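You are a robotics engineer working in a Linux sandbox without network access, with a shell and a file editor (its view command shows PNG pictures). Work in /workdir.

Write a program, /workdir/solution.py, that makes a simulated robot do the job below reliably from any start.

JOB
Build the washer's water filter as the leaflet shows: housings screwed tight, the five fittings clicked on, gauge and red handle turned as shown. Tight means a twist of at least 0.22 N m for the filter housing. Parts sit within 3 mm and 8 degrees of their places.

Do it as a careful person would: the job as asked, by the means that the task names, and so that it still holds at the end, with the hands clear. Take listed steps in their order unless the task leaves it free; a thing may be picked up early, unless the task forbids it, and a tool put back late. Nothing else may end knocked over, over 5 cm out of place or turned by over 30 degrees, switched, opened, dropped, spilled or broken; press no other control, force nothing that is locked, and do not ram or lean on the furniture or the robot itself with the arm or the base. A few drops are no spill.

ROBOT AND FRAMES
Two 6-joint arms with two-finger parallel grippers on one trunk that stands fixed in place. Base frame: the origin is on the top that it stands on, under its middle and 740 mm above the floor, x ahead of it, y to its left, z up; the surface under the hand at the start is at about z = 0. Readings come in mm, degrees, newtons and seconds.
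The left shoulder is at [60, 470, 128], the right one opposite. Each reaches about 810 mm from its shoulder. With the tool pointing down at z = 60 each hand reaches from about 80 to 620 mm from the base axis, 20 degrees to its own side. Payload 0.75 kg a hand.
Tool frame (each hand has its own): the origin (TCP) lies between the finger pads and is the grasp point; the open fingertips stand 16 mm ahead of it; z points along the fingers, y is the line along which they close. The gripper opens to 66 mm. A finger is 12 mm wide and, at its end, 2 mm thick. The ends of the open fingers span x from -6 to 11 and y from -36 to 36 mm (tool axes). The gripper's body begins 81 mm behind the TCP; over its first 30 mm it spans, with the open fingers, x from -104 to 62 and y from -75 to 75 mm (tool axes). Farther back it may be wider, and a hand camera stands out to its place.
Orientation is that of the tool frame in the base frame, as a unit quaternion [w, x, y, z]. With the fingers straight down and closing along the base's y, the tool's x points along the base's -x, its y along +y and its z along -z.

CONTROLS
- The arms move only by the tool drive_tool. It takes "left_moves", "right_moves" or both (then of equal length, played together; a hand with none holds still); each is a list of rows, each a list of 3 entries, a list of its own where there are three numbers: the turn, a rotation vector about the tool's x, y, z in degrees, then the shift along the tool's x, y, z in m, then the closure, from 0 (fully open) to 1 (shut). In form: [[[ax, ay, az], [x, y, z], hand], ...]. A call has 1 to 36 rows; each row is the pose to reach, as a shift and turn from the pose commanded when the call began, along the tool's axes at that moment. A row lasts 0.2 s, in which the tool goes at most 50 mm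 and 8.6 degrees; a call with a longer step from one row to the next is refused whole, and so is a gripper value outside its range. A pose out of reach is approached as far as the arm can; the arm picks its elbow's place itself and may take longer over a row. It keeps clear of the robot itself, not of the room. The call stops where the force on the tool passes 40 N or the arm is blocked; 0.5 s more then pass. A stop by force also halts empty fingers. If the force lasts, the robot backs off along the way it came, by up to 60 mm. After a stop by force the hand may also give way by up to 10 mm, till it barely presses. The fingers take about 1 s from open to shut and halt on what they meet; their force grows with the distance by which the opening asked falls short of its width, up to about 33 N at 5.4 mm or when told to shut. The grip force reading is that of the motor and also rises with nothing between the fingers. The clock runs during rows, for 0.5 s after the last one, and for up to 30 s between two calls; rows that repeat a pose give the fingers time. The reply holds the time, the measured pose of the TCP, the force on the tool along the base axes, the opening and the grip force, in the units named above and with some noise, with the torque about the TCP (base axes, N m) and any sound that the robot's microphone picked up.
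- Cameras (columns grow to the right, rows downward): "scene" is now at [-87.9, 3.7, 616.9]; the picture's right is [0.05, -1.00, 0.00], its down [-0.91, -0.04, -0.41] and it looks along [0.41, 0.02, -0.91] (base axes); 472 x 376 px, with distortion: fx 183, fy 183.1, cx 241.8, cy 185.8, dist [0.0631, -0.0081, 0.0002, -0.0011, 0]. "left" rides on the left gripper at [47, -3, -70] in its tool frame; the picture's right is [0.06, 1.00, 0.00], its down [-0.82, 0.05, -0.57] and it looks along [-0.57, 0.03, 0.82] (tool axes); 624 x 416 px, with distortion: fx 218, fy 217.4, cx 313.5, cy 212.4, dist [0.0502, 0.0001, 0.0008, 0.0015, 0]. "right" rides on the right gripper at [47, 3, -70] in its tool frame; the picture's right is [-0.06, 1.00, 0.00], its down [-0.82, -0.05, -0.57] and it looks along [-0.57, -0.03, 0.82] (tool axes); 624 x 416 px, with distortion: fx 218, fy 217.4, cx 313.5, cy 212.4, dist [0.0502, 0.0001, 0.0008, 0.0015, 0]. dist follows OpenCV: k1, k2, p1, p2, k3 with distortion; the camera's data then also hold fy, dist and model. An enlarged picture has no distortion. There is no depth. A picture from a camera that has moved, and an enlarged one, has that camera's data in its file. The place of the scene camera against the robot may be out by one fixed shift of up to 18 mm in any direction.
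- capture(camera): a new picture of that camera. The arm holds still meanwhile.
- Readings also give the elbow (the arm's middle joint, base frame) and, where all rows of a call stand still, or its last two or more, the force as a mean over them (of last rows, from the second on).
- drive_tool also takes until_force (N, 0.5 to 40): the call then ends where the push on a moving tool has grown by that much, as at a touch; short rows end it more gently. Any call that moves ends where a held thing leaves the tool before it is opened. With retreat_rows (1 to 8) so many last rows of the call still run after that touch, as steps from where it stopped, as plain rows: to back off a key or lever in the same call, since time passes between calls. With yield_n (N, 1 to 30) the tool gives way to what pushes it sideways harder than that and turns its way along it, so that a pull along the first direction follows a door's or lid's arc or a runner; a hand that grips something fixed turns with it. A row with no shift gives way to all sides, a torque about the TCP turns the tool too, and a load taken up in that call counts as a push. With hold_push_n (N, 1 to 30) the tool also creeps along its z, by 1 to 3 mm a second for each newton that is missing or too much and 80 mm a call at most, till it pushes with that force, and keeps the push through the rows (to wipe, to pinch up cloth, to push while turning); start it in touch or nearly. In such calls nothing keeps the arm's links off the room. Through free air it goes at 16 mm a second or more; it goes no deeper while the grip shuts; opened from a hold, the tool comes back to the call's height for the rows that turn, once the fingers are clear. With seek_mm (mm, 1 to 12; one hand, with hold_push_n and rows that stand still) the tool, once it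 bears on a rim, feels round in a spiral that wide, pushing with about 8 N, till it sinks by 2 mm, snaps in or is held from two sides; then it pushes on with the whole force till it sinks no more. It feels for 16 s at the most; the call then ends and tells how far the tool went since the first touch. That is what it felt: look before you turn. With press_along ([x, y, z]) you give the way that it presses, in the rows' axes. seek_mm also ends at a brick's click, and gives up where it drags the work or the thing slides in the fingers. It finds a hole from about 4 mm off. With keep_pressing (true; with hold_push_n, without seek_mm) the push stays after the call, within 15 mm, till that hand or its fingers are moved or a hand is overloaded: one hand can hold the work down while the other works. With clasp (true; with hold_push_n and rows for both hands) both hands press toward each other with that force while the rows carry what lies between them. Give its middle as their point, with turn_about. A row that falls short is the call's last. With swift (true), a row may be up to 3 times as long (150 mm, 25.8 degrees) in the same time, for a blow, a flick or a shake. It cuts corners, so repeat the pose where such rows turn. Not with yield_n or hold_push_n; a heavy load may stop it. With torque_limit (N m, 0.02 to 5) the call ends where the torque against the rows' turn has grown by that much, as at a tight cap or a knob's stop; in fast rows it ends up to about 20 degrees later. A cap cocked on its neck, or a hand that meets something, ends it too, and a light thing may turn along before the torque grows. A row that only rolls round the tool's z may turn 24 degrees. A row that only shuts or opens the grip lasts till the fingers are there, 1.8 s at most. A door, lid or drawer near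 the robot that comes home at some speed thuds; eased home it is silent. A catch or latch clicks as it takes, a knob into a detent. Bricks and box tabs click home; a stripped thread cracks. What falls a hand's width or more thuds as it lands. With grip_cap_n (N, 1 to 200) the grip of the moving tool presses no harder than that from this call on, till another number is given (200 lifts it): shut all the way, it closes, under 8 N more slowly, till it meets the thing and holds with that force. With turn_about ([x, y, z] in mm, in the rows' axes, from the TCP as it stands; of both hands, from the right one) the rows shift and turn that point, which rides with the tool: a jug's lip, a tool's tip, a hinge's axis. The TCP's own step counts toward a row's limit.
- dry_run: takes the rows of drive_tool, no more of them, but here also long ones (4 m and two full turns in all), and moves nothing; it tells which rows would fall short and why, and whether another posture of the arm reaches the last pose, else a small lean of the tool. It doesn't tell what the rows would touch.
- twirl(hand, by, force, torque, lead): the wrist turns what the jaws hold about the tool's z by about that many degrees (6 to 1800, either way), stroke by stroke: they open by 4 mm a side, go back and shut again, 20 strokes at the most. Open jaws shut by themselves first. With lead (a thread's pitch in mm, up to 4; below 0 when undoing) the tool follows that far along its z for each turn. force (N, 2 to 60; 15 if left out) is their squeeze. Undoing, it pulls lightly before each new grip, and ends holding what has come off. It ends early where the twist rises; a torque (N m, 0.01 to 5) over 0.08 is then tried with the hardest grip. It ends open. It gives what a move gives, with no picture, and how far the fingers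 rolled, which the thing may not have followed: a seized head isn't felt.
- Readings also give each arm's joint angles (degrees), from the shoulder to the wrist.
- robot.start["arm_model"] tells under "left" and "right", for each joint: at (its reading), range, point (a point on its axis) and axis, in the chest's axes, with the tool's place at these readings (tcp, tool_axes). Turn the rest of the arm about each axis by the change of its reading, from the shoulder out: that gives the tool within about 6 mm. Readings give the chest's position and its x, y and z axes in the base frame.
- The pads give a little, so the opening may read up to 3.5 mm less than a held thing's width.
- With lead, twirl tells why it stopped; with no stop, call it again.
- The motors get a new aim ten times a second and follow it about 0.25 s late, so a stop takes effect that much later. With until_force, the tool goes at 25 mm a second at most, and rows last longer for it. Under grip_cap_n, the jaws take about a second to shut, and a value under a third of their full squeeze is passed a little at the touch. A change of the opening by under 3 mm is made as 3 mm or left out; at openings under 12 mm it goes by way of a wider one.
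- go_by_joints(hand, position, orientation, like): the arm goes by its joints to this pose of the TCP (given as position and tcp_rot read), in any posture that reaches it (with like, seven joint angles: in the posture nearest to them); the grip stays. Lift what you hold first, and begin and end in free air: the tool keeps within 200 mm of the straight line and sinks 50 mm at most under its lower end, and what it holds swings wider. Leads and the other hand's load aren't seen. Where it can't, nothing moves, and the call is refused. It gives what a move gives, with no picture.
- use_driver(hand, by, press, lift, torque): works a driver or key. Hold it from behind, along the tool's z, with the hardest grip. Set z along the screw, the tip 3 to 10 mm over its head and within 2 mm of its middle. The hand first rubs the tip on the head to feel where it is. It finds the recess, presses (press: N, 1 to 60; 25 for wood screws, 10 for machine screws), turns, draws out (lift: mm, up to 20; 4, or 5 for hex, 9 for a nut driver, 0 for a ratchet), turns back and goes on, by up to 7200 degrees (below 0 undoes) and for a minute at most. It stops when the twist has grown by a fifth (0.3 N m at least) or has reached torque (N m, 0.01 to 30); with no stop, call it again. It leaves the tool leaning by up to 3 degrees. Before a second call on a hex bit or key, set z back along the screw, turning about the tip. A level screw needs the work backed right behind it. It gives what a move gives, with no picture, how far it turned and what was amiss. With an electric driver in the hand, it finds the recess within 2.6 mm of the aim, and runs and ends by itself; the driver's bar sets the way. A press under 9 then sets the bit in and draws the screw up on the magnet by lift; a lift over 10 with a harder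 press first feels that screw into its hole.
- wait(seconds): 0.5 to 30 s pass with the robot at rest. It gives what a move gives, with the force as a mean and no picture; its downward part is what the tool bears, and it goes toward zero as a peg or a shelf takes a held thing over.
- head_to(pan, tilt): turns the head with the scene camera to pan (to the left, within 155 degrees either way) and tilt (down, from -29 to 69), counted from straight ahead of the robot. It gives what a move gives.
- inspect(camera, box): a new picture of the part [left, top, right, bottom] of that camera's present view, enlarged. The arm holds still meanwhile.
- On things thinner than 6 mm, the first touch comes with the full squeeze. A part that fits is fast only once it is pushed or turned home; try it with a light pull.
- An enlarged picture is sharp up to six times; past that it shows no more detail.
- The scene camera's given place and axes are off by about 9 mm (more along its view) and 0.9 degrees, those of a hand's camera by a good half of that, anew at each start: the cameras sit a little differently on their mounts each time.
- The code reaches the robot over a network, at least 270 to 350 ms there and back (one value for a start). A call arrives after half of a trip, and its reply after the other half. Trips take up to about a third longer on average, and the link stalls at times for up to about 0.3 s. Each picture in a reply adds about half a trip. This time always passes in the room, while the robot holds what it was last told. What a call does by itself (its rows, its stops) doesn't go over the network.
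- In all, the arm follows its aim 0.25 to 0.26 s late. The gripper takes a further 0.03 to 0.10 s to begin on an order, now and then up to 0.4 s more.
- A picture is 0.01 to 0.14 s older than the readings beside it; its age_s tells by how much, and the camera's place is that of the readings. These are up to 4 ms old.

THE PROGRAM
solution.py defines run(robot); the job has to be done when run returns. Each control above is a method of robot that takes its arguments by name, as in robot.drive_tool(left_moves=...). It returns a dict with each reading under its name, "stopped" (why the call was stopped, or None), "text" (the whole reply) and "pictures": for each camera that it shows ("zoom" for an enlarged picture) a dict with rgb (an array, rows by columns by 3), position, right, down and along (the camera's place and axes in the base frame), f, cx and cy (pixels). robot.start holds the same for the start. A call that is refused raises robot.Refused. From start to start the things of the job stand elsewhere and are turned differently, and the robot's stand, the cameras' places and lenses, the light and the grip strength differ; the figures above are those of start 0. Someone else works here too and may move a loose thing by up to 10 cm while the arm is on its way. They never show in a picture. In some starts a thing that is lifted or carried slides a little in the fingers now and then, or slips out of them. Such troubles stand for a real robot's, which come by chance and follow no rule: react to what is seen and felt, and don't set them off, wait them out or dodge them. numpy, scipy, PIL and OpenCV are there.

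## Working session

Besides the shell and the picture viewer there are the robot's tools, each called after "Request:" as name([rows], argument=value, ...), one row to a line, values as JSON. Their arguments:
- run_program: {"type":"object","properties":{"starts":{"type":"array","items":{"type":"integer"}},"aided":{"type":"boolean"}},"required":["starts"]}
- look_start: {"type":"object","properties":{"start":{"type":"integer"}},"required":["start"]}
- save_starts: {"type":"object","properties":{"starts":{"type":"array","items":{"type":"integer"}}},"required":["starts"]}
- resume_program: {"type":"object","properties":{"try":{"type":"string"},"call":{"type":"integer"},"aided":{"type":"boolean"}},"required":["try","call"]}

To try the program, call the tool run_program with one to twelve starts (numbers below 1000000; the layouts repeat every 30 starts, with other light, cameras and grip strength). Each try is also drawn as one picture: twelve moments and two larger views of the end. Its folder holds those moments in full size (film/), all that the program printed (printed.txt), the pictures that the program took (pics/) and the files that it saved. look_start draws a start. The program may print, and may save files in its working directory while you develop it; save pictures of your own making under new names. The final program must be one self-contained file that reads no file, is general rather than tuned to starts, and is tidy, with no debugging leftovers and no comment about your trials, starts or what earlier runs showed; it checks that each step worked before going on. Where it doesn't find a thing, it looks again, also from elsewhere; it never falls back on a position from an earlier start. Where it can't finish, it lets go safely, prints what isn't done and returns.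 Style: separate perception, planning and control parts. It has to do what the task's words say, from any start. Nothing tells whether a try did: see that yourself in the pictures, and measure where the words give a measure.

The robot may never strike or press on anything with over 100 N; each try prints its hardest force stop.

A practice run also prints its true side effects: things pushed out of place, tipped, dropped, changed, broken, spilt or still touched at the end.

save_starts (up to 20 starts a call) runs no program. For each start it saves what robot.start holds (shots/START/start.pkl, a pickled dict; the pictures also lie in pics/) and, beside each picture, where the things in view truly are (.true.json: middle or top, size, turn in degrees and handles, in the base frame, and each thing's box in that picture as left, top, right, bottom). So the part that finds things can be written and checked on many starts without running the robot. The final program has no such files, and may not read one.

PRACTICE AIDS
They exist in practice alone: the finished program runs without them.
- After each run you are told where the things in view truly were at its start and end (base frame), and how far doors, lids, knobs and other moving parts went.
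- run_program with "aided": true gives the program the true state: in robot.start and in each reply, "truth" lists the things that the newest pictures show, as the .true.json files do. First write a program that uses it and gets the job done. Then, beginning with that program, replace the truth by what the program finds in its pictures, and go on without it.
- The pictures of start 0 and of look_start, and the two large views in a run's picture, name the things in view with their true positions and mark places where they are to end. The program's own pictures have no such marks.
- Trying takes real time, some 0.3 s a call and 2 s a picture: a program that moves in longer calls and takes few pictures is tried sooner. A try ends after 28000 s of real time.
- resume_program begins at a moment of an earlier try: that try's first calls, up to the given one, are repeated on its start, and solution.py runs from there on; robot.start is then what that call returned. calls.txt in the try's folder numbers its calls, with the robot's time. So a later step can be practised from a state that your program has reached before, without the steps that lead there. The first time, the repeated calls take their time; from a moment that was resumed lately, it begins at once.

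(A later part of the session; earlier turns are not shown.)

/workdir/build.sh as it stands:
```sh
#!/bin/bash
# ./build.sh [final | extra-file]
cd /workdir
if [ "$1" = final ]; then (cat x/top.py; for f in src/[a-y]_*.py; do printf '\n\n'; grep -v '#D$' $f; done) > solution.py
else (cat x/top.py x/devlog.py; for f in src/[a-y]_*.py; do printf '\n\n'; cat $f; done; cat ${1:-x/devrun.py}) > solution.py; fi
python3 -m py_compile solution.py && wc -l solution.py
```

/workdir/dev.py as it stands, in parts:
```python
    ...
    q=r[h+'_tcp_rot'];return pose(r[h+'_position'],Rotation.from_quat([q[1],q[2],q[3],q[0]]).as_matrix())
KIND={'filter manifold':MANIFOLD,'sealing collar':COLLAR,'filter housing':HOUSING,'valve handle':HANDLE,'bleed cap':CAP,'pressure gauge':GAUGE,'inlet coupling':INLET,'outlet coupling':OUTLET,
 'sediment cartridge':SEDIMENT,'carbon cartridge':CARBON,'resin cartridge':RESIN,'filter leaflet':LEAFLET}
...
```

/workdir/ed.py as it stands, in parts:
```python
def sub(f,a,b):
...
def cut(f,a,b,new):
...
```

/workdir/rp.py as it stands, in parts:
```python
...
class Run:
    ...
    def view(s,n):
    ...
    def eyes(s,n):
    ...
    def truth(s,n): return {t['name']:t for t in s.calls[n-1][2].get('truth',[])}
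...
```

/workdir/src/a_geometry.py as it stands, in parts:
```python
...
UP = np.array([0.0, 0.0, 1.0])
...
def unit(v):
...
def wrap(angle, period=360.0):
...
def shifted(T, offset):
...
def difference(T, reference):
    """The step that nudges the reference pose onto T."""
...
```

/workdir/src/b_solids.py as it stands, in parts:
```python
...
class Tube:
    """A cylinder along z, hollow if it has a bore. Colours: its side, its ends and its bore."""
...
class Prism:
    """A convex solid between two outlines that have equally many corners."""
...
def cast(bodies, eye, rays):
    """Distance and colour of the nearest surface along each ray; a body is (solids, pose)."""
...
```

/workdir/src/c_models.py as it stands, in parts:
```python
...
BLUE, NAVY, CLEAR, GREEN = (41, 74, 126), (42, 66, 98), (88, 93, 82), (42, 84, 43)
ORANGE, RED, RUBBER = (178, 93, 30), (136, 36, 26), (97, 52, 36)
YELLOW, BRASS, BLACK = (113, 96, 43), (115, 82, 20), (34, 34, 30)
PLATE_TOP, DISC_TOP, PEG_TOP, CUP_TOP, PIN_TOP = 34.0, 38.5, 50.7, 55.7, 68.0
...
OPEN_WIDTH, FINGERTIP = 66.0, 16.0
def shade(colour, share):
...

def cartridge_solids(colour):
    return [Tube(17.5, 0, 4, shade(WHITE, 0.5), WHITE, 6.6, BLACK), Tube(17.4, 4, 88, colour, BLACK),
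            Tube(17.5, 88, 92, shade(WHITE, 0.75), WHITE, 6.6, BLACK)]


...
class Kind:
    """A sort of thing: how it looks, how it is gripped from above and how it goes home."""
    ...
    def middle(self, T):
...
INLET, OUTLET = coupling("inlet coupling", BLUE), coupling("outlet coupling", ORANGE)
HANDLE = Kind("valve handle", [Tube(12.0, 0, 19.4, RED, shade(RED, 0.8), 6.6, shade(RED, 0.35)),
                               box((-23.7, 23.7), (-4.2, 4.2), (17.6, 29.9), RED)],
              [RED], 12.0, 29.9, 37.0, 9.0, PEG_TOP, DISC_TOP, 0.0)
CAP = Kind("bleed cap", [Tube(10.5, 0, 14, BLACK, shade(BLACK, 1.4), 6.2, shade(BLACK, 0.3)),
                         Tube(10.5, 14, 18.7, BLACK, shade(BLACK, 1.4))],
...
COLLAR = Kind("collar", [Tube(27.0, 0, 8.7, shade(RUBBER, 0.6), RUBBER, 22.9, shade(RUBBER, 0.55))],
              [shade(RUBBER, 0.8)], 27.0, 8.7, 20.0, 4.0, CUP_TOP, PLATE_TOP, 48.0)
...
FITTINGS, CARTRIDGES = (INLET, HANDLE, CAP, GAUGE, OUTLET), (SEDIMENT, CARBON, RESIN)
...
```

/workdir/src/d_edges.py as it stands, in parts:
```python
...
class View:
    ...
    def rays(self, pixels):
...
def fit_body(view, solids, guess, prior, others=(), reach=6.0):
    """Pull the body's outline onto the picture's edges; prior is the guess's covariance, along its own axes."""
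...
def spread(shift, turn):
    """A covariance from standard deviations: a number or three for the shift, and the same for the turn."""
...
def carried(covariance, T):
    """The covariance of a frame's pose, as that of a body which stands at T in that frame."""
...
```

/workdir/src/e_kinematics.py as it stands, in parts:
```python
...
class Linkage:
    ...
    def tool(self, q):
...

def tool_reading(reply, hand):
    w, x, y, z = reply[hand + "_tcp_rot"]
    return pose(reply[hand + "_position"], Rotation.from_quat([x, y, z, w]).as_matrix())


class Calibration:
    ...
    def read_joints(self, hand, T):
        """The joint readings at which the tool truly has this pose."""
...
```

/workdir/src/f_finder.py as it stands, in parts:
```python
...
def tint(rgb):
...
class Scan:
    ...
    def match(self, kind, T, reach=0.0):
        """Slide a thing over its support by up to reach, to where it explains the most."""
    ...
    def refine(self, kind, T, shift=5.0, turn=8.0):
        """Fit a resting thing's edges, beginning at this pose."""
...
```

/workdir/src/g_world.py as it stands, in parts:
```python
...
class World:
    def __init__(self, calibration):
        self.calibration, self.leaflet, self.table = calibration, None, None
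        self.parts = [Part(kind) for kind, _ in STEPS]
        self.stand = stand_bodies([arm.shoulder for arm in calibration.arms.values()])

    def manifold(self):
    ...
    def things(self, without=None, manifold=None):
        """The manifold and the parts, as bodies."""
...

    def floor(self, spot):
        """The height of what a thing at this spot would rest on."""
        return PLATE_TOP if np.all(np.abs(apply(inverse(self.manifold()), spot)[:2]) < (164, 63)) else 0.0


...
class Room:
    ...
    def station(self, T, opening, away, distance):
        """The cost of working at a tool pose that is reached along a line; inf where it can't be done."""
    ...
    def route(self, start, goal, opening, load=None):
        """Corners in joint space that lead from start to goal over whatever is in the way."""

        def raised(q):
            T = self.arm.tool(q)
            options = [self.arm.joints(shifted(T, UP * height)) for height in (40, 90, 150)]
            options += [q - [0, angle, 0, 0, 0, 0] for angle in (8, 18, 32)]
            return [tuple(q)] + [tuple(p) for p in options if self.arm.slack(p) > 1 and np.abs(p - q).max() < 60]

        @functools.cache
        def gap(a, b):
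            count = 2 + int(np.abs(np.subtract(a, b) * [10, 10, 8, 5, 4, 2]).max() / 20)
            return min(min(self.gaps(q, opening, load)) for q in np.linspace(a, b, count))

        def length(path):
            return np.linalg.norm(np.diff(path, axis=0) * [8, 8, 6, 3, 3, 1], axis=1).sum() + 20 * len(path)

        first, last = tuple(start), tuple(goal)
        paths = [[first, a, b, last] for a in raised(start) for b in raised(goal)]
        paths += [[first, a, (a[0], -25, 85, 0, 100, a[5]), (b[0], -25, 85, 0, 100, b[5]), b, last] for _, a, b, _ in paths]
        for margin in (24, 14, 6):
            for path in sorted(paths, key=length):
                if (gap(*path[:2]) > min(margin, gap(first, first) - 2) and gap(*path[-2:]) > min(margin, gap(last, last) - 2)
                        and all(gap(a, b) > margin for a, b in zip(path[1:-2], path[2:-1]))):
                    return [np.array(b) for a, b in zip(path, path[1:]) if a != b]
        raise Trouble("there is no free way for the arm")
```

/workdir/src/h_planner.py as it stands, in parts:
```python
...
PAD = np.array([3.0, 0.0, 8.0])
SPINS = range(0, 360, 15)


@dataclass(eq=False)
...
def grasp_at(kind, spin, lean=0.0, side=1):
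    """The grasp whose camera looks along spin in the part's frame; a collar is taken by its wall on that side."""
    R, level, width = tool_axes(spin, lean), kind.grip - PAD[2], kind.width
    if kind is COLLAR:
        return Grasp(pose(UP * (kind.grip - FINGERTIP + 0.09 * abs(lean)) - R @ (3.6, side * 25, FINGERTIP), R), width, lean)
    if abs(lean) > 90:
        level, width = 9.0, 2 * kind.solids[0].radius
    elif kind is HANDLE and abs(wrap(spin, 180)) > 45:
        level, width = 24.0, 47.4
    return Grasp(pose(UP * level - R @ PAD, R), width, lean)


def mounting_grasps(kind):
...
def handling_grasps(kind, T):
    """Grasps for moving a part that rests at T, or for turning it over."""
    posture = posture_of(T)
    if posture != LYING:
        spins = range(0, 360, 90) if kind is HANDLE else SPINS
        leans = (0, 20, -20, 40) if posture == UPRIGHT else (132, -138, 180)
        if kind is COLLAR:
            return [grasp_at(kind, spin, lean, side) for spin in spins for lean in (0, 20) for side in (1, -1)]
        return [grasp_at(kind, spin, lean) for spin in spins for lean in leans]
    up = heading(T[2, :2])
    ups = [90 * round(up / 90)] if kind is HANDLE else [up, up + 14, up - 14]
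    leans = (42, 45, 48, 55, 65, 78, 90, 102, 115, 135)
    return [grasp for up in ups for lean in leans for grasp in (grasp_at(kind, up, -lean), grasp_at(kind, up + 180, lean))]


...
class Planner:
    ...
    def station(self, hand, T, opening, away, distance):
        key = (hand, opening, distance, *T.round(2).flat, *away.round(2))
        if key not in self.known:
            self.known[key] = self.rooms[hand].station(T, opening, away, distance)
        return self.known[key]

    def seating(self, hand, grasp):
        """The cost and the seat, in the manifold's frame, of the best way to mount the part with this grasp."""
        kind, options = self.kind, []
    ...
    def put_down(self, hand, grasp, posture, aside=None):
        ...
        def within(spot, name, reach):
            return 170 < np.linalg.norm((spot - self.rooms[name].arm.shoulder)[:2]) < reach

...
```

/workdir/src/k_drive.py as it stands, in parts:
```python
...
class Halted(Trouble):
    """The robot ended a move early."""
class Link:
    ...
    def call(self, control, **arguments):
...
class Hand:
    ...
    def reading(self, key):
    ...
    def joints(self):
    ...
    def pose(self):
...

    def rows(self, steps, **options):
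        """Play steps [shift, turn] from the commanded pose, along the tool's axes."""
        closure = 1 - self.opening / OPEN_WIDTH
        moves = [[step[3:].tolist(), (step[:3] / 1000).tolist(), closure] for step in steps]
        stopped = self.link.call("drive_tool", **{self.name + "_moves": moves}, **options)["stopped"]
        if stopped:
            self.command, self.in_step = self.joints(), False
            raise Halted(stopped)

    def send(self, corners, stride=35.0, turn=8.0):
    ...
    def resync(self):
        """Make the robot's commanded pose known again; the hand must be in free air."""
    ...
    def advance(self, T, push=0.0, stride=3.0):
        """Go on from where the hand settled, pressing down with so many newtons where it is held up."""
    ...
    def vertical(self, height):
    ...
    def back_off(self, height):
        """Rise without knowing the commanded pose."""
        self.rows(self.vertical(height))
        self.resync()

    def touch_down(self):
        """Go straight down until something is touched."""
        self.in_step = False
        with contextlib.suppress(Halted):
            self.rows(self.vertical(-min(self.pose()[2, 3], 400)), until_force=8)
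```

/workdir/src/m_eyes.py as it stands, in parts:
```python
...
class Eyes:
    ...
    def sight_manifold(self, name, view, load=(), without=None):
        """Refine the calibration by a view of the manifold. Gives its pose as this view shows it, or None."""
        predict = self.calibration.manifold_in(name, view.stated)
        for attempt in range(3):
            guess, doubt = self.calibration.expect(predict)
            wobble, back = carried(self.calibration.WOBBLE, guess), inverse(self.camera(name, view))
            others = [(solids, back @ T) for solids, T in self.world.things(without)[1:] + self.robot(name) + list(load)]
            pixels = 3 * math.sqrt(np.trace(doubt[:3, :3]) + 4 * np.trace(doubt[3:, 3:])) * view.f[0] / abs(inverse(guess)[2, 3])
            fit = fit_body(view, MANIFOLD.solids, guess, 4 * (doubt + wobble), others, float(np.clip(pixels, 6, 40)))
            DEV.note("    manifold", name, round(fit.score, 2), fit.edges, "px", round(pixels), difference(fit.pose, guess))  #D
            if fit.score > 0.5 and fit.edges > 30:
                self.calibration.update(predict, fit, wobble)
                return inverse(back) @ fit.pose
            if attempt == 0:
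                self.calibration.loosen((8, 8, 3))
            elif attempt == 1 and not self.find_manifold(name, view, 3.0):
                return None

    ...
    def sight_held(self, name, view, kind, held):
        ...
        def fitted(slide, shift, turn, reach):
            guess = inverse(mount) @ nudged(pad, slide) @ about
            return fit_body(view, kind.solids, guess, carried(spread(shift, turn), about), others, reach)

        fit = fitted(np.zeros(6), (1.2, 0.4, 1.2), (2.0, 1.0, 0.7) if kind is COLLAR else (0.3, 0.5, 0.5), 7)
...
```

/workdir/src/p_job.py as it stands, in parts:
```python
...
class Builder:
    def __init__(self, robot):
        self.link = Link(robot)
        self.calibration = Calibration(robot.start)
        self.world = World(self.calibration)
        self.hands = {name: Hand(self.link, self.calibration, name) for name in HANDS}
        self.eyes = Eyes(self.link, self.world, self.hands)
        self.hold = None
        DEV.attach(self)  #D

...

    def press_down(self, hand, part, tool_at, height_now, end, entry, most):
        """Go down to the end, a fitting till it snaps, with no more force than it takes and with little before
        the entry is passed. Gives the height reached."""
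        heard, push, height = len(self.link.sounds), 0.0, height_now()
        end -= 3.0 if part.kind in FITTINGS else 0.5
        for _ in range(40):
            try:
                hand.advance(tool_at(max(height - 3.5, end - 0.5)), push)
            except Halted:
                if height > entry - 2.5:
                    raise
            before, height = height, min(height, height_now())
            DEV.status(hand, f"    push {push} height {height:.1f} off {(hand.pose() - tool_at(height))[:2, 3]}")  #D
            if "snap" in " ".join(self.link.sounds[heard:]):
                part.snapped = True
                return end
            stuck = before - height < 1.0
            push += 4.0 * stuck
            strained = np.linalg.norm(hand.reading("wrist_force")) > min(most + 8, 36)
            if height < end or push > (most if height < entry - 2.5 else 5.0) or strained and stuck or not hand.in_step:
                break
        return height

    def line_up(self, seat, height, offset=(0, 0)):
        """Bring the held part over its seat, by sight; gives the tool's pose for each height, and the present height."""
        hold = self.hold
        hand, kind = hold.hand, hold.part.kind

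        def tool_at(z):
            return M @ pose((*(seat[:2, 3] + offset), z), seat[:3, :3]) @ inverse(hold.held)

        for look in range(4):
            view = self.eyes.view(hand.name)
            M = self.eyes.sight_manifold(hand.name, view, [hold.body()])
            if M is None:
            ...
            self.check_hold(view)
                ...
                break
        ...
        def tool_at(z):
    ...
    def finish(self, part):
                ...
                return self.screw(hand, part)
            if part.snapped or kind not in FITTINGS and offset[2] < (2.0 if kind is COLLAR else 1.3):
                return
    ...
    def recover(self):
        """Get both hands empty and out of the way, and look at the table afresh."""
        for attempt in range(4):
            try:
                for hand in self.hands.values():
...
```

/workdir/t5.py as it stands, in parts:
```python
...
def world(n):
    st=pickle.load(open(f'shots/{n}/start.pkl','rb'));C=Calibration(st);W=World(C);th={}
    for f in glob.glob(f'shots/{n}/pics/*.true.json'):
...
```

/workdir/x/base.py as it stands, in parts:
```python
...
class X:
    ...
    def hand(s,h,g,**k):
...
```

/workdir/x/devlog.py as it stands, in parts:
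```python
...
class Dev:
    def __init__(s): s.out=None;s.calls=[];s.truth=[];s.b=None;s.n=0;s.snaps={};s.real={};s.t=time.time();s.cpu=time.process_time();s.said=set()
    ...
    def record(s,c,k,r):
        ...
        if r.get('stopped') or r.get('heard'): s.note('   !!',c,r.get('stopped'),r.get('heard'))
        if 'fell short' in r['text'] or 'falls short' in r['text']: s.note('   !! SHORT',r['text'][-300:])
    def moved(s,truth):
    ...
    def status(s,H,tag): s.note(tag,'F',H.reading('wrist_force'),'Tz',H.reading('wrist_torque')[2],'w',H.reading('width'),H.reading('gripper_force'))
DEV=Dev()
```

View /workdir/v/a.png

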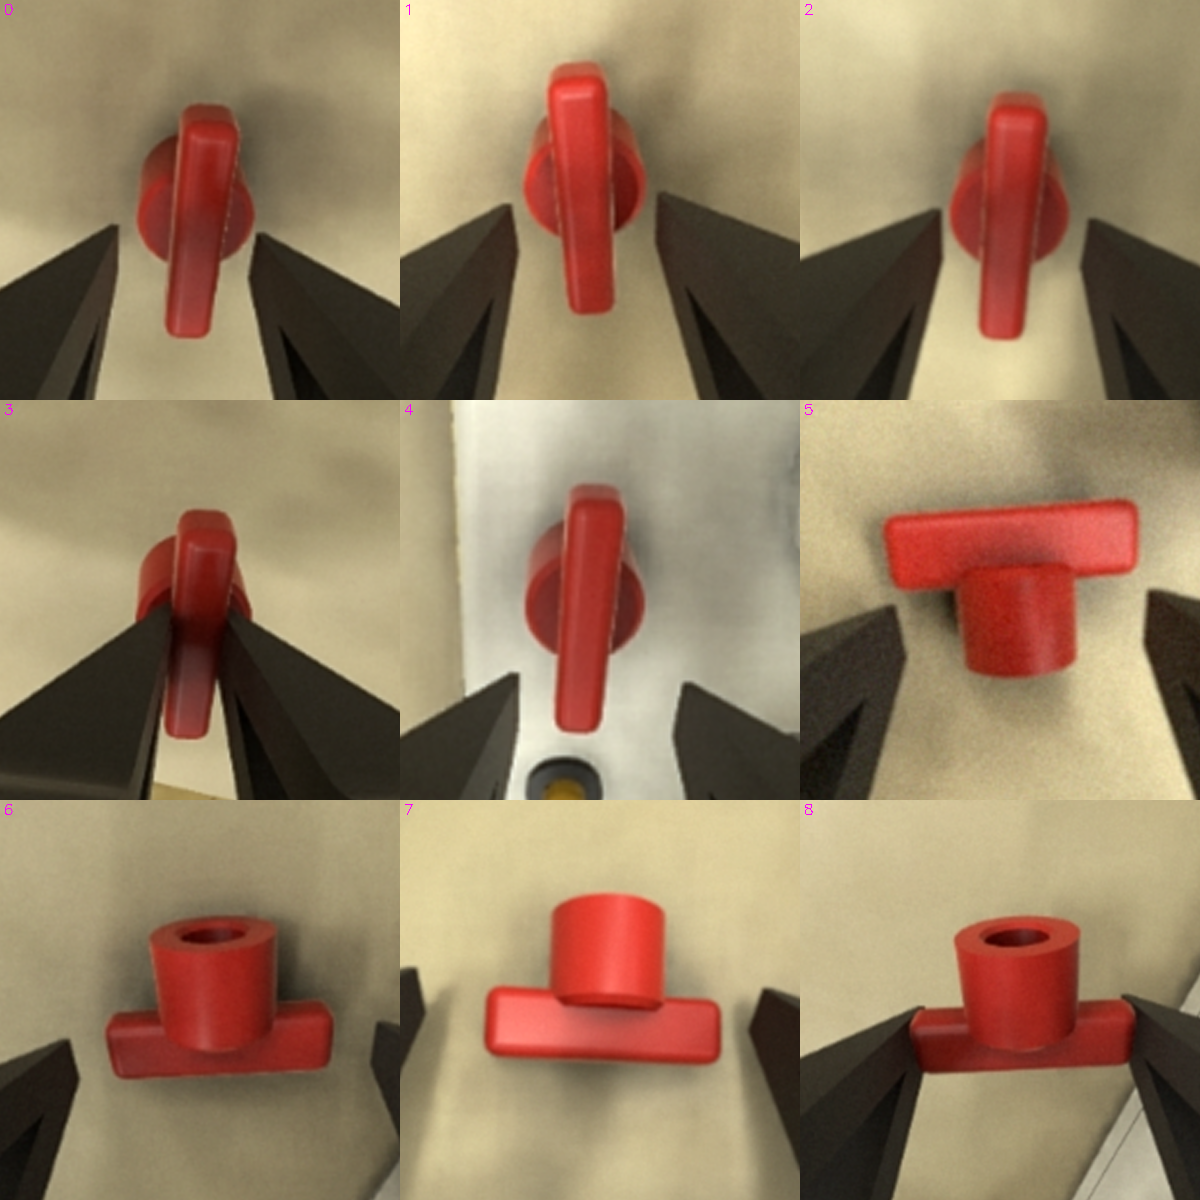

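```bash
cd /workdir && cat ba.py | head -80
```

```text
exec(open('/workdir/dev.py').read())
def raw(solids,eye,spacing): return np.concatenate([s.outline(eye,spacing/s.weight)[0] for s in solids if s.weight])
def adjust(build,P,sig,obs,poses,priors,spans=(4,3,2,2),verbose=True):
    """obs: (view, posekey, arg, others); priors: key -> (T0, cov)"""
    P=np.array(P,float);P0=P.copy();keys=list(poses);n=len(P)
    for span in spans:
        N=n+6*len(keys);H=np.zeros((N,N));g=np.zeros(N);res=[]
        for view,key,arg,others in obs:
            T=poses[key];S=build(P,arg);o=Outline(view,S,T,others)
            if len(o)<10: continue
            sp=span*(1 if view.f[0]<300 else 2)
            off,l=o.search(sp);eye=inverse(T)[:3,3];spacing=max(0.6,3*np.linalg.norm(eye)/view.f[0])
            A=raw(S,eye,spacing)
            from scipy.spatial import cKDTree
            idx=cKDTree(A).query(o.points)[1]
            J=np.zeros((len(o),N))
            for i in range(n):
                for e in (1e-4,-1e-4):
                    Q=P.copy();Q[i]+=e;B=raw(build(Q,arg),eye,spacing)
                    if len(B)==len(A):
                        J[:,i]=np.sum((view.project(apply(T,B[idx]))-view.project(apply(T,A[idx])))*o.normals,1)/e;break
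            k=n+6*keys.index(key);J[:,k:k+6]=o.jacobian(T)
            w=l/(1+(off/(0.4*sp))**2)**2/(0.5**2)/max(1,len(o)/60)
            H+=J.T@(J*w[:,None]);g+=J.T@(w*off);res.append(np.mean(l*(abs(off)<1)))
        H[:n,:n]+=np.diag(1/np.array(sig,float)**2);g[:n]-=(P-P0)/np.array(sig,float)**2
        for i,key in enumerate(keys):
            k=n+6*i;F=np.linalg.inv(priors[key][1]);H[k:k+6,k:k+6]+=F;g[k:k+6]-=F@difference(poses[key],priors[key][0])
        s=np.linalg.solve(H,g);P+=s[:n]
        for i,key in enumerate(keys): poses[key]=nudged(poses[key],s[n+6*i:n+6*i+6])
    if verbose: print('score',np.mean(res).round(2),np.min(res).round(2))
    return P,np.sqrt(np.diag(np.linalg.inv(H))[:n])
```

```bash
cd /workdir && cat > t10.py <<'E'
from rp import *
DEV.note=lambda *a:None
cases=[('018_start1',165),('018_start1',168),('018_start2',154),('018_start2',157),('018_start3',391),('018_start3',394),('018_start1',112),('018_start2',132),('018_start4',112),('018_start3',371),('018_start3',132)]
data=[];cols=[]
for run,n in cases:
    R=Run(run);E=R.eyes(n);name,v=R.view(n);part=[p for p in E.world.parts if p.kind is HANDLE][0]
    scan=E.scan(name,v,E.world.things(without=part));t=R.truth(n)['valve handle']
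    f=scan.refine(HANDLE,scan.match(HANDLE,part.pose,14).pose,4.0);f=scan.refine(HANDLE,f.pose,2.5)
    data.append((scan,f.pose,t))
    d,c=cast([(HANDLE.solids,f.pose)],scan.eye,scan.rays.reshape(-1,3));m=cv2.erode(np.isfinite(d).reshape(scan.shape).astype(np.uint8),np.ones((3,3)))>0
    print(run,n,np.percentile(scan.tints[m],[15,50,85],axis=0).T.round(2).tolist())
print('RED',tint(RED))
def bar(L,W,z0,z1,c):
    ring=[(-L+c,z0),(L-c,z0),(L,z0+c),(L,z1-c),(L-c,z1),(-L+c,z1),(-L,z1-c),(-L,z0+c)]
    return Prism(*[[(x,y,z) for x,z in ring] for y in (-W,W)],RED)
for r,h,L,W,c in ((12,19.4,23.7,4.2,0.01),(12,20,24,4.3,1.3),(12,20,23.7,4.1,1.5),(11.8,20,23.6,4.0,1.8),(11.7,20,23.5,3.9,2.0)):
    K=replace(HANDLE,solids=[Tube(r,0,h,RED,shade(RED,0.8),6.6,shade(RED,0.35)),bar(L,W,18,30,c)]);out=[]
    for scan,T,t in data:
        f=scan.refine(K,T,2.5);f=scan.refine(K,f.pose,2.5);out.append((K.middle(f.pose)[2]-t['centre'][2],f.score))
    out=np.array(out);print(r,h,L,W,c,out[:,0].round(1),out[:,1].mean().round(2))
E
python3 t10.py
```

```text
018_start1 165 [[0.86, 0.95, 1.02], [-0.25, -0.16, -0.14], [4.11, 4.38, 4.5]]
018_start1 168 [[0.71, 0.84, 1.07], [-0.29, -0.17, -0.12], [4.05, 4.2, 4.38]]
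018_start2 154 [[0.93, 1.03, 1.17], [-0.25, -0.18, -0.14], [4.19, 4.34, 4.56]]
018_start2 157 [[0.84, 1.05, 1.13], [-0.27, -0.2, -0.15], [4.04, 4.2, 4.4]]
018_start3 391 [[0.91, 1.03, 1.13], [-0.24, -0.18, -0.15], [4.11, 4.34, 4.52]]
018_start3 394 [[0.78, 0.9, 1.06], [-0.25, -0.16, -0.12], [4.13, 4.3, 4.49]]
018_start1 112 [[0.79, 1.02, 1.21], [-0.34, -0.18, -0.11], [3.99, 4.33, 4.64]]
018_start2 132 [[0.74, 0.9, 1.03], [-0.41, -0.35, -0.13], [3.67, 3.79, 4.64]]
018_start4 112 [[0.88, 1.06, 1.23], [-0.26, -0.19, -0.14], [4.15, 4.33, 4.46]]
018_start3 371 [[0.71, 0.96, 1.18], [-0.25, -0.14, -0.1], [4.33, 4.57, 4.8]]
018_start3 132 [[0.84, 1.0, 1.11], [-0.33, -0.21, -0.16], [3.66, 4.1, 4.27]]
RED [ 1.15 -0.25  4.13]
12 19.4 23.7 4.2 0.01 [-3.6 -3.7 -3.9 -3.5 -4.8 -2.6  0.  -1.1 -4.1 -2.3 -2.9] 0.65
12 20 24 4.3 1.3 [-3.1 -2.7 -2.8 -2.5 -3.2 -2.1 -0.7 -1.  -4.2 -1.9 -3.1] 0.66
12 20 23.7 4.1 1.5 [-1.8 -3.4 -1.7 -1.6 -2.4 -2.6  0.1 -1.1 -3.9 -1.5 -2.7] 0.61
11.8 20 23.6 4.0 1.8 [-0.4 -2.  -0.7 -0.6 -1.4 -1.2  0.5 -0.5 -3.6 -1.  -2.2] 0.62
11.7 20 23.5 3.9 2.0 [ 0.4 -0.8 -0.   0.  -1.  -0.6  0.7 -0.2 -3.4 -0.6 -1.8] 0.59
```

```bash
cd /workdir && for s in 1 2 3 4; do echo "--- $s"; grep -E "seated" runs/018_start$s/log.txt | sed -E 's/^ *([0-9]+).*mani (.*)$/\1 \2/' | awk '{k=$2 $3 $4; if(k!=p) printf "%s; ", $0; p=k}'; echo; done; ./lg 018_start1 1000 1400 "turned [0-9]|lowered|found" | grep -E "==|move|TROUBLE|seated|!!|manifold|push" | cut -c1-150 | head -50
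```

```text
--- 1
105 [217.0, -10.0] -97.0; 266 [216.0, -12.0] -97.0; 308 [215.0, -16.0] -96.0; 380 [214.0, -20.0] -96.0; 673 [214.0, -21.0] -97.0; 791 [213.0, -21.0] -96.0; 
--- 2
124 [262.0, -60.0] -83.0; 663 [262.0, -61.0] -83.0; 753 [262.0, -60.0] -83.0; 921 [263.0, -60.0] -83.0; 
--- 3
126 [229.0, 99.0] -91.0; 361 [230.0, 99.0] -91.0; 
--- 4
104 [147.0, -10.0] -95.0; 740 [147.0, -11.0] -95.0; 
1017     manifold right 0.9 47 px 5 [-0.44 -0.05  0.87 -0.03 -0.08 -0.05]
1048     manifold right 0.98 41 px 6 [ 0.06 -0.46  0.06 -0.14  0.03 -0.04]
1048     seated 0.67 123 [-0.33 -0.08  0.19 -0.53 -0.02  0.  ] TRUE xy [1.1 0.3] z [43.0, 136.0] yaw 176 tilt 0 mani [213.0, -21.0] -96.0
1048 == housing (88.0, 28.0) attempt 0
1048  move housing left lean -65 cost 11.1 -> 0
1076  move housing right lean 0 cost 3.6 -> None
1091     manifold right 0.95 21 px 2 [ 0.26  0.56 -0.07  0.03  0.11 -0.16]
1091     manifold right 0.91 21 px 29 [ 0.3   0.52 -0.03  0.    0.19 -0.13]
1091   manifold search []
1091 TROUBLE the manifold is not where it was
1113     manifold scene 0.78 117 px 41 [-0.23 -0.11 -0.59  0.04  0.12  0.19]
1113 == housing (88.0, 28.0) attempt 1
1113  move housing right lean 0 cost 3.7 -> None
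1127     manifold right 0.87 27 px 5 [ 0.96  0.09  0.39 -0.    0.3  -0.25]
1127     manifold right 0.87 27 px 30 [ 1.33  0.26  0.65  0.03  0.37 -0.34]
1127   manifold search []
1127 TROUBLE the manifold is not where it was
1149     manifold scene 0.78 116 px 41 [-0.11 -0.23 -0.4   0.06  0.13  0.08]
1149 == housing (88.0, 28.0) attempt 2
1149  move housing right lean 0 cost 3.7 -> None
1162     manifold right 0.97 23 px 5 [ 0.22  0.42  0.22  0.    0.15 -0.25]
1162     manifold right 0.97 24 px 30 [ 0.2   0.47  0.34 -0.    0.19 -0.26]
1162   manifold search []
1162 TROUBLE the manifold is not where it was
1184     manifold scene 0.76 110 px 41 [-0.18 -0.05 -0.38  0.06  0.12  0.04]
1184 == housing (88.0, 28.0) attempt 0
1184  move housing right lean 0 cost 3.7 -> None
1197     manifold right 0.95 21 px 5 [ 0.22  0.26 -0.05  0.01  0.08 -0.25]
1197     manifold right 0.96 22 px 30 [ 0.22  0.16 -0.05  0.01  0.1  -0.21]
1197   manifold search []
1197 TROUBLE the manifold is not where it was
1219     manifold scene 0.77 111 px 41 [-0.15 -0.1  -0.27  0.06  0.09  0.03]
1219 == housing (88.0, 28.0) attempt 1
1219  move housing right lean 0 cost 3.7 -> None
1233     manifold right 0.96 23 px 5 [ 0.19  0.56  0.07  0.01  0.1  -0.25]
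1233     manifold right 0.96 23 px 30 [ 0.17  0.63  0.09 -0.    0.11 -0.3 ]
1233   manifold search []
1233 TROUBLE the manifold is not where it was
1255     manifold scene 0.76 108 px 41 [-0.14 -0.   -0.24  0.07  0.08  0.02]
1255 == housing (88.0, 28.0) attempt 2
1255  move housing right lean 0 cost 3.7 -> None
1269     manifold right 0.92 22 px 5 [ 0.33  0.4  -0.1   0.01  0.08 -0.24]
1269     manifold right 0.96 22 px 30 [ 0.35  0.26 -0.13  0.02  0.13 -0.18]
1269   manifold search []
1269 TROUBLE the manifold is not where it was
1291     manifold scene 0.77 109 px 41 [-0.11  0.02 -0.19  0.05  0.07  0.03]
```

```bash
cd /workdir && cat ed.py && cat > /tmp/e.py <<'E'
from ed import *
# ---- models
sub('c_models','ORANGE, RED, RUBBER = (178, 93, 30), (136, 36, 26), (97, 52, 36)','ORANGE, RED, RUBBER = (178, 93, 30), (141, 43, 33), (97, 52, 36)')
sub('c_models','''def cartridge_solids(colour):''','''def handle_solids():
    half = [(21.8, 18.0), (23.6, 19.8), (23.6, 28.2), (21.8, 30.0)]
    profile = half + [(-x, z) for x, z in reversed(half)]
    return [Tube(11.8, 0, 20, RED, shade(RED, 0.8), 6.6, shade(RED, 0.35)),
            Prism(*[[(x, y, z) for x, z in profile] for y in (-4.0, 4.0)], RED)]


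def cartridge_solids(colour):''')
cut('c_models','HANDLE = Kind(','CAP = Kind(','''HANDLE = Kind("valve handle", handle_solids(), [RED], 12.0, 30.0, 23.0, 24.0, PEG_TOP, DISC_TOP, 0.0)
''')
# ---- planner
sub('h_planner','''    if abs(lean) > 90:
        level, width = 9.0, 2 * kind.solids[0].radius
    elif kind is HANDLE and abs(wrap(spin, 180)) > 45:
        level, width = 24.0, 47.4
''','''    if kind is HANDLE and abs(wrap(spin, 180)) > 45:
        level, width = 24.0, 48.0
    elif abs(lean) > 90:
        level, width = 9.0, 2 * kind.solids[0].radius
''')
sub('h_planner','ups = [90 * round(up / 90)] if kind is HANDLE else [up, up + 14, up - 14]','ups = [up] if kind is HANDLE else [up, up + 14, up - 14]')
sub('h_planner','''        if key not in self.known:
            self.known[key] = self.rooms[hand].station(T, opening, away, distance)
''','''        if key not in self.known:
            cost = self.rooms[hand].station(T, opening, away, distance)
            if cost < np.inf and self.rooms[hand].arm.joints(T)[2] > FOLDED and not self.world.reaches(hand, T):
                cost = np.inf
            self.known[key] = cost + 6 * self.world.setbacks_at(hand, T)
''')
sub('h_planner','SPINS = range(0, 360, 15)\n','SPINS = range(0, 360, 15)\nFOLDED = 134        # with the elbow bent further, the hand may come too near the arm\'s foot\n')
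sub('h_planner','return 170 < np.linalg.norm(','return 200 < np.linalg.norm(')
sub('g_world','''    def __init__(self, calibration):
        self.calibration, self.leaflet, self.table = calibration, None, None
''','''    def __init__(self, calibration, reaches):
        self.calibration, self.reaches, self.leaflet, self.table, self.setbacks = calibration, reaches, None, None, []
''')
sub('g_world','''    def floor(self, spot):''','''    def setbacks_at(self, hand, T):
        """How often something has gone wrong with this hand in about this pose."""
        return sum(name == hand and np.linalg.norm((T - U)[:2, 3]) < 30 and np.abs(T - U)[:3, :3].max() < 0.35
                   for name, U in self.setbacks)

    def floor(self, spot):''')
# ---- drive
sub('k_drive','''        closure = 1 - self.opening / OPEN_WIDTH
        moves = [[step[3:].tolist(), (step[:3] / 1000).tolist(), closure] for step in steps]
        stopped = self.link.call("drive_tool", **{self.name + "_moves": moves}, **options)["stopped"]
        if stopped:
            self.command, self.in_step = self.joints(), False
            raise Halted(stopped)
''','''        reply = self.link.call("drive_tool", **self.moves(steps), **options)
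        if reply["stopped"] or "out of reach" in reply["text"]:
            self.command, self.in_step = self.joints(), False
            raise Halted(reply["stopped"] or "a pose was out of reach")
''')
sub('k_drive','''    def rows(self, steps, **options):
        """Play steps [shift, turn] from the commanded pose, along the tool's axes."""
''','''    def moves(self, steps):
        """The rows for steps [shift, turn] from the commanded pose, along the tool's axes."""
        closure = 1 - self.opening / OPEN_WIDTH
        return {self.name + "_moves": [[step[3:].tolist(), (step[:3] / 1000).tolist(), closure] for step in steps]}

    def reaches(self, T):
        """Ask the robot whether it would let the hand get to a pose and a little beyond."""
        q = self.calibration.read_joints(self.name, shifted(T, -3 * UP)) + [0, 0, 1, 0, 0, 0]
        path = np.concatenate([np.linspace(self.command, high_posture(q), 17)[1:], np.linspace(high_posture(q), q, 13)[1:]])
        steps = [np.zeros(6)]
        for q in path:
            step = difference(self.arm.tool(q), self.arm.tool(self.command))
            twin = step - np.concatenate([np.zeros(3), 360 * unit(step[3:])])
            steps.append(min(step, twin, key=lambda option: np.linalg.norm(option - steps[-1])))
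        return "fall short" not in self.link.call("dry_run", **self.moves(steps[1:]))["text"]

    def rows(self, steps, **options):
''')
sub('k_drive','''        self.rows(self.vertical(height))
        self.resync()''','''        with contextlib.suppress(Halted):
            self.rows(self.vertical(height))
        self.resync()''')
sub('g_world','''(a[0], -25, 85, 0, 100, a[5]), (b[0], -25, 85, 0, 100, b[5])''','''high_posture(a), high_posture(b)''')
sub('e_kinematics','''def tool_reading(reply, hand):''','''def high_posture(q):
    """The hand drawn in and up, with the waist and the wrist's roll as they are."""
    return q[0], -25, 85, 0, 100, q[5]


def tool_reading(reply, hand):''')
# ---- eyes
sub('m_eyes','''            if fit.score > 0.5 and fit.edges > 30:
''','''            if fit.information is None and pixels < 12:
                return self.world.manifold()
            if fit.edges > (8 if pixels < 12 else 25) and fit.score > 0.47 + 3.5 / fit.edges:
''')
sub('m_eyes','''Gives its pose as this view shows it, or None."""''','''Gives its pose as this view shows it, as it is known
        if it is hidden, or None if it isn't there."""''')
sub('m_eyes','''            return fit_body(view, kind.solids, guess, carried(spread(shift, turn), about), others, reach)
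''','''            prior = carried(spread(shift, turn), about) + spread(0, (0, 0, 6 * (kind is HANDLE)))
            return fit_body(view, kind.solids, guess, prior, others, reach)
''')
# ---- job
sub('p_job','self.world = World(self.calibration)\n','self.world = World(self.calibration, lambda name, T: self.hands[name].reaches(T))\n')
cut('p_job','    def press_down(','    def line_up(','''    def press_down(self, hand, part, tool_at, height_now, end, entry, most):
        """Go down to the end, a fitting till it snaps, with no more force than it takes and with little before
        the entry is passed, steering against any drift. Gives the height reached."""
        heard, push, drift, height = len(self.link.sounds), 0.0, np.zeros(3), height_now()
        end -= 3.0 if part.kind in FITTINGS else 0.5
        for _ in range(40):
            try:
                hand.advance(shifted(tool_at(max(height - 3.5, end - 0.5)), -drift), push)
            except Halted:
                if height > entry - 2.5:
                    raise
            before, height = height, min(height, height_now())
            DEV.status(hand, f"    push {push} height {height:.1f} off {(hand.pose() - tool_at(height))[:2, 3]}")  #D
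            if "snap" in " ".join(self.link.sounds[heard:]):
                part.snapped = True
                return end
            entered, stuck, force = height < entry - 2.5, before - height < 1.0, hand.reading("wrist_force")
            off = (hand.pose() - tool_at(height))[:3, 3] * [1, 1, 0]
            drift = np.clip(drift + 0.7 * entered * (off - np.clip(off, -0.7, 0.7)), -4, 4)
            push += 4.0 * stuck
            strained = force[2] > most + 8 or self.hold and np.linalg.norm(force) > 34
            at_end = height < end + 2 * (part.kind in CARTRIDGES and stuck and push > 16)
            if at_end or push > (most if entered else 5.0) or strained and stuck or not hand.in_step:
                break
        return height

''')
sub('p_job','offset[2] < (2.0 if kind is COLLAR else 1.3):','offset[2] < (2.0 if attempt or kind is COLLAR else 1.3):')
sub('p_job','''        """Get both hands empty and out of the way, and look at the table afresh."""
''','''        """Get both hands empty and out of the way, and look at the table afresh."""
        self.world.setbacks += [(hand.name, hand.pose()) for hand in self.hands.values()]
''')
E
python3 /tmp/e.py && sed -i "s/if 'fell short' in r\['text'\] or 'falls short' in r\['text'\]: s.note('   !! SHORT',r\['text'\]\[-300:\])/if 'out of reach' in r['text'] or 'fall short' in r['text']: s.note('   !! SHORT',c,r['text'][r['text'].find('(row'):][:120])/" x/devlog.py && grep -n SHORT x/devlog.py; sed -i 's/World(C)/World(C,lambda *a:True)/' rp.py t5.py; grep -n "World(" t5.py; ./build.sh && python3 lint.py | head -20
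```

```text
def sub(f,a,b):
    f=f if '/' in f else 'src/'+f
    s=open(f).read(); assert s.count(a)==1,(f,a,s.count(a)); open(f,'w').write(s.replace(a,b))
def cut(f,a,b,new):
    f=f if '/' in f else 'src/'+f
    s=open(f).read(); assert s.count(a)==1,(f,a,s.count(a)); i=s.index(a); j=s.index(b,i) if b else len(s); open(f,'w').write(s[:i]+new+s[j:])
3:    st=pickle.load(open(f'shots/{n}/start.pkl','rb'));C=Calibration(st);W=World(C,lambda *a:True);th={}
2186 solution.py
unused kind in named
unused eye in outline
unused corners in box
unused z in box
unused spacing in skin
unused spacing in __init__
unused T in jacobian
unused T in jacobian
unused start in __init__
unused middles in seeds
unused kind in loose
unused without in things
unused T in station
unused away in station
unused T in raised
unused spins in mounting_grasps
unused sides in mounting_grasps
unused leans in handling_grasps
unused top in access
unused closure in rowsTraceback (most recent call last):
  File "/tmp/e.py", line 3, in <module>
    sub('c_models','ORANGE, RED, RUBBER = (178, 93, 30), (136, 36, 26), (97, 52, 36)','ORANGE, RED, RUBBER = (178, 93, 30), (141, 43, 33), (97, 52, 36)')
    ~~~^^^^^^^^^^^^^^^^^^^^^^^^^^^^^^^^^^^^^^^^^^^^^^^^^^^^^^^^^^^^^^^^^^^^^^^^^^^^^^^^^^^^^^^^^^^^^^^^^^^^^^^^^^^^^^^^^^^^^^^^^^^^^^^^^^^^^^^^^^^^^^^^^^
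  File "/workdir/ed.py", line 3, in sub
    s=open(f).read(); assert s.count(a)==1,(f,a,s.count(a)); open(f,'w').write(s.replace(a,b))
      ~~~~^^^
FileNotFoundError: [Errno 2] No such file or directory: 'src/c_models'
```

```bash
cd /workdir && sed -i "s|else 'src/'+f$|else 'src/'+f.replace('.py','')+'.py'|" ed.py && python3 /tmp/e.py && sed -i "s/if 'fell short' in r\['text'\] or 'falls short' in r\['text'\]: s.note('   !! SHORT',r\['text'\]\[-300:\])/if 'out of reach' in r['text'] or 'fall short' in r['text']: s.note('   !! SHORT',c,r['text'][r['text'].find('(row'):][:120])/" x/devlog.py && grep -n SHORT x/devlog.py; ./build.sh && python3 lint.py | grep -v unused; cat t5.py; time python3 t5.py 1 3 4 2>&1 | tail -40 | cut -c1-200
```

```text
23:        if 'out of reach' in r['text'] or 'fall short' in r['text']: s.note('   !! SHORT',c,r['text'][r['text'].find('(row'):][:120])
2227 solution.py
long lines [356, 921, 1162, 1841, 2119]
from dev import *
def world(n):
    st=pickle.load(open(f'shots/{n}/start.pkl','rb'));C=Calibration(st);W=World(C,lambda *a:True);th={}
    for f in glob.glob(f'shots/{n}/pics/*.true.json'):
        for t in json.load(open(f))['things']: th[(t['name'],tuple(t['centre']))]=t
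    for t in th.values():
        k=KIND[t['name']];T=truth_pose(t)
        if k is MANIFOLD: C.place_manifold(T)
        elif k is LEAFLET: W.leaflet=T
        else: next(p for p in W.parts if p.kind is k and p.pose is None).pose=T
    return W
if __name__=='__main__':
  for n in map(int,sys.argv[1:]):
    W=world(n);out=[];t0=time.time()
    for k,at in STEPS:
        L=[p for p in W.loose(k) if p.pose is not None]
        if not L: out.append(k.name[:4]+':unseen');continue
        s=k.name[:4]+':'
        for i in range(7):
            try: m=plan_move(W,k,at)
            except Trouble: s+='FAIL';L[0].pose=None;break
            part=m.part;P=Planner(W,part,at if m.aside is None else None)
            s+='%s%s%d/%d '%('' if m.aside is None else 'aside-'+part.kind.name[:4]+'-',m.hand[0],m.grasp.lean,m.cost)
            R=P.rooms[m.hand];A=R.arm;aw,d=approach(part.kind,part.pose,m.grasp);q0=A.joints(shifted(part.pose@m.grasp.tool,aw*d))
            if m.posture is None: seat=P.seating(m.hand,m.grasp)[1];q1=A.joints(shifted(W.manifold()@seat@m.grasp.tool,UP*(k.entry-k.home+12)))
            else: new=P.put_down(m.hand,m.grasp,m.posture,m.aside)[1];aw,d=approach(part.kind,new,m.grasp);q1=A.joints(shifted(new@m.grasp.tool,aw*d))
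            try:
                Room(A,W.things()+W.fixtures()).route(A.joints(pose([230,np.sign(A.shoulder[1])*520,300],tool_axes(15))),q0,m.grasp.opening())
                R.route(q0,q1,m.grasp.width,apply(inverse(m.grasp.tool),part.kind.skin))
            except Trouble: s+='NOROUTE '
            if m.posture is None: part.seat=seat;part.pose=None;break
            part.pose=new
        out.append(s)
    print(n,round(time.time()-t0),'s',' '.join(out),flush=True)
1 7 s inle:r48/10 l0/3  valv:r115/12 l-48/10 l0/3  blee:r0/4  pres:r0/3  outl:r48/8 r0/3  coll:l0/5  coll:l0/5  coll:l0/7  sedi:r-20/7 l0/2  carb:r0/2  resi:r0/2  hous:l-65/8 l0/3  hous:l45/9 r0/3  ho
3 10 s inle:l90/5 l55/9 l0/3  valv:r90/6 r48/10 l0/4  blee:r0/8 l0/4  pres:r0/3  outl:r48/8 r0/3  coll:l0/5  coll:l0/5  coll:l0/6  sedi:l0/3  carb:l20/6 l0/2  resi:r0/2  hous:l48/11 l0/3  hous:l55/8 l
4 10 s inle:r-65/8 l55/11 l0/4  valv:r90/6 r55/9 r0/3  blee:r0/4  pres:r0/4  outl:r-102/7 r-42/10 r0/3  coll:l0/5  coll:r0/5  coll:l0/6  sedi:r0/6 l0/2  carb:r0/2  resi:r0/2  hous:l48/8 l0/3  hous:l-6
real	0m28.103s
user	0m28.164s
sys	0m0.063s
```

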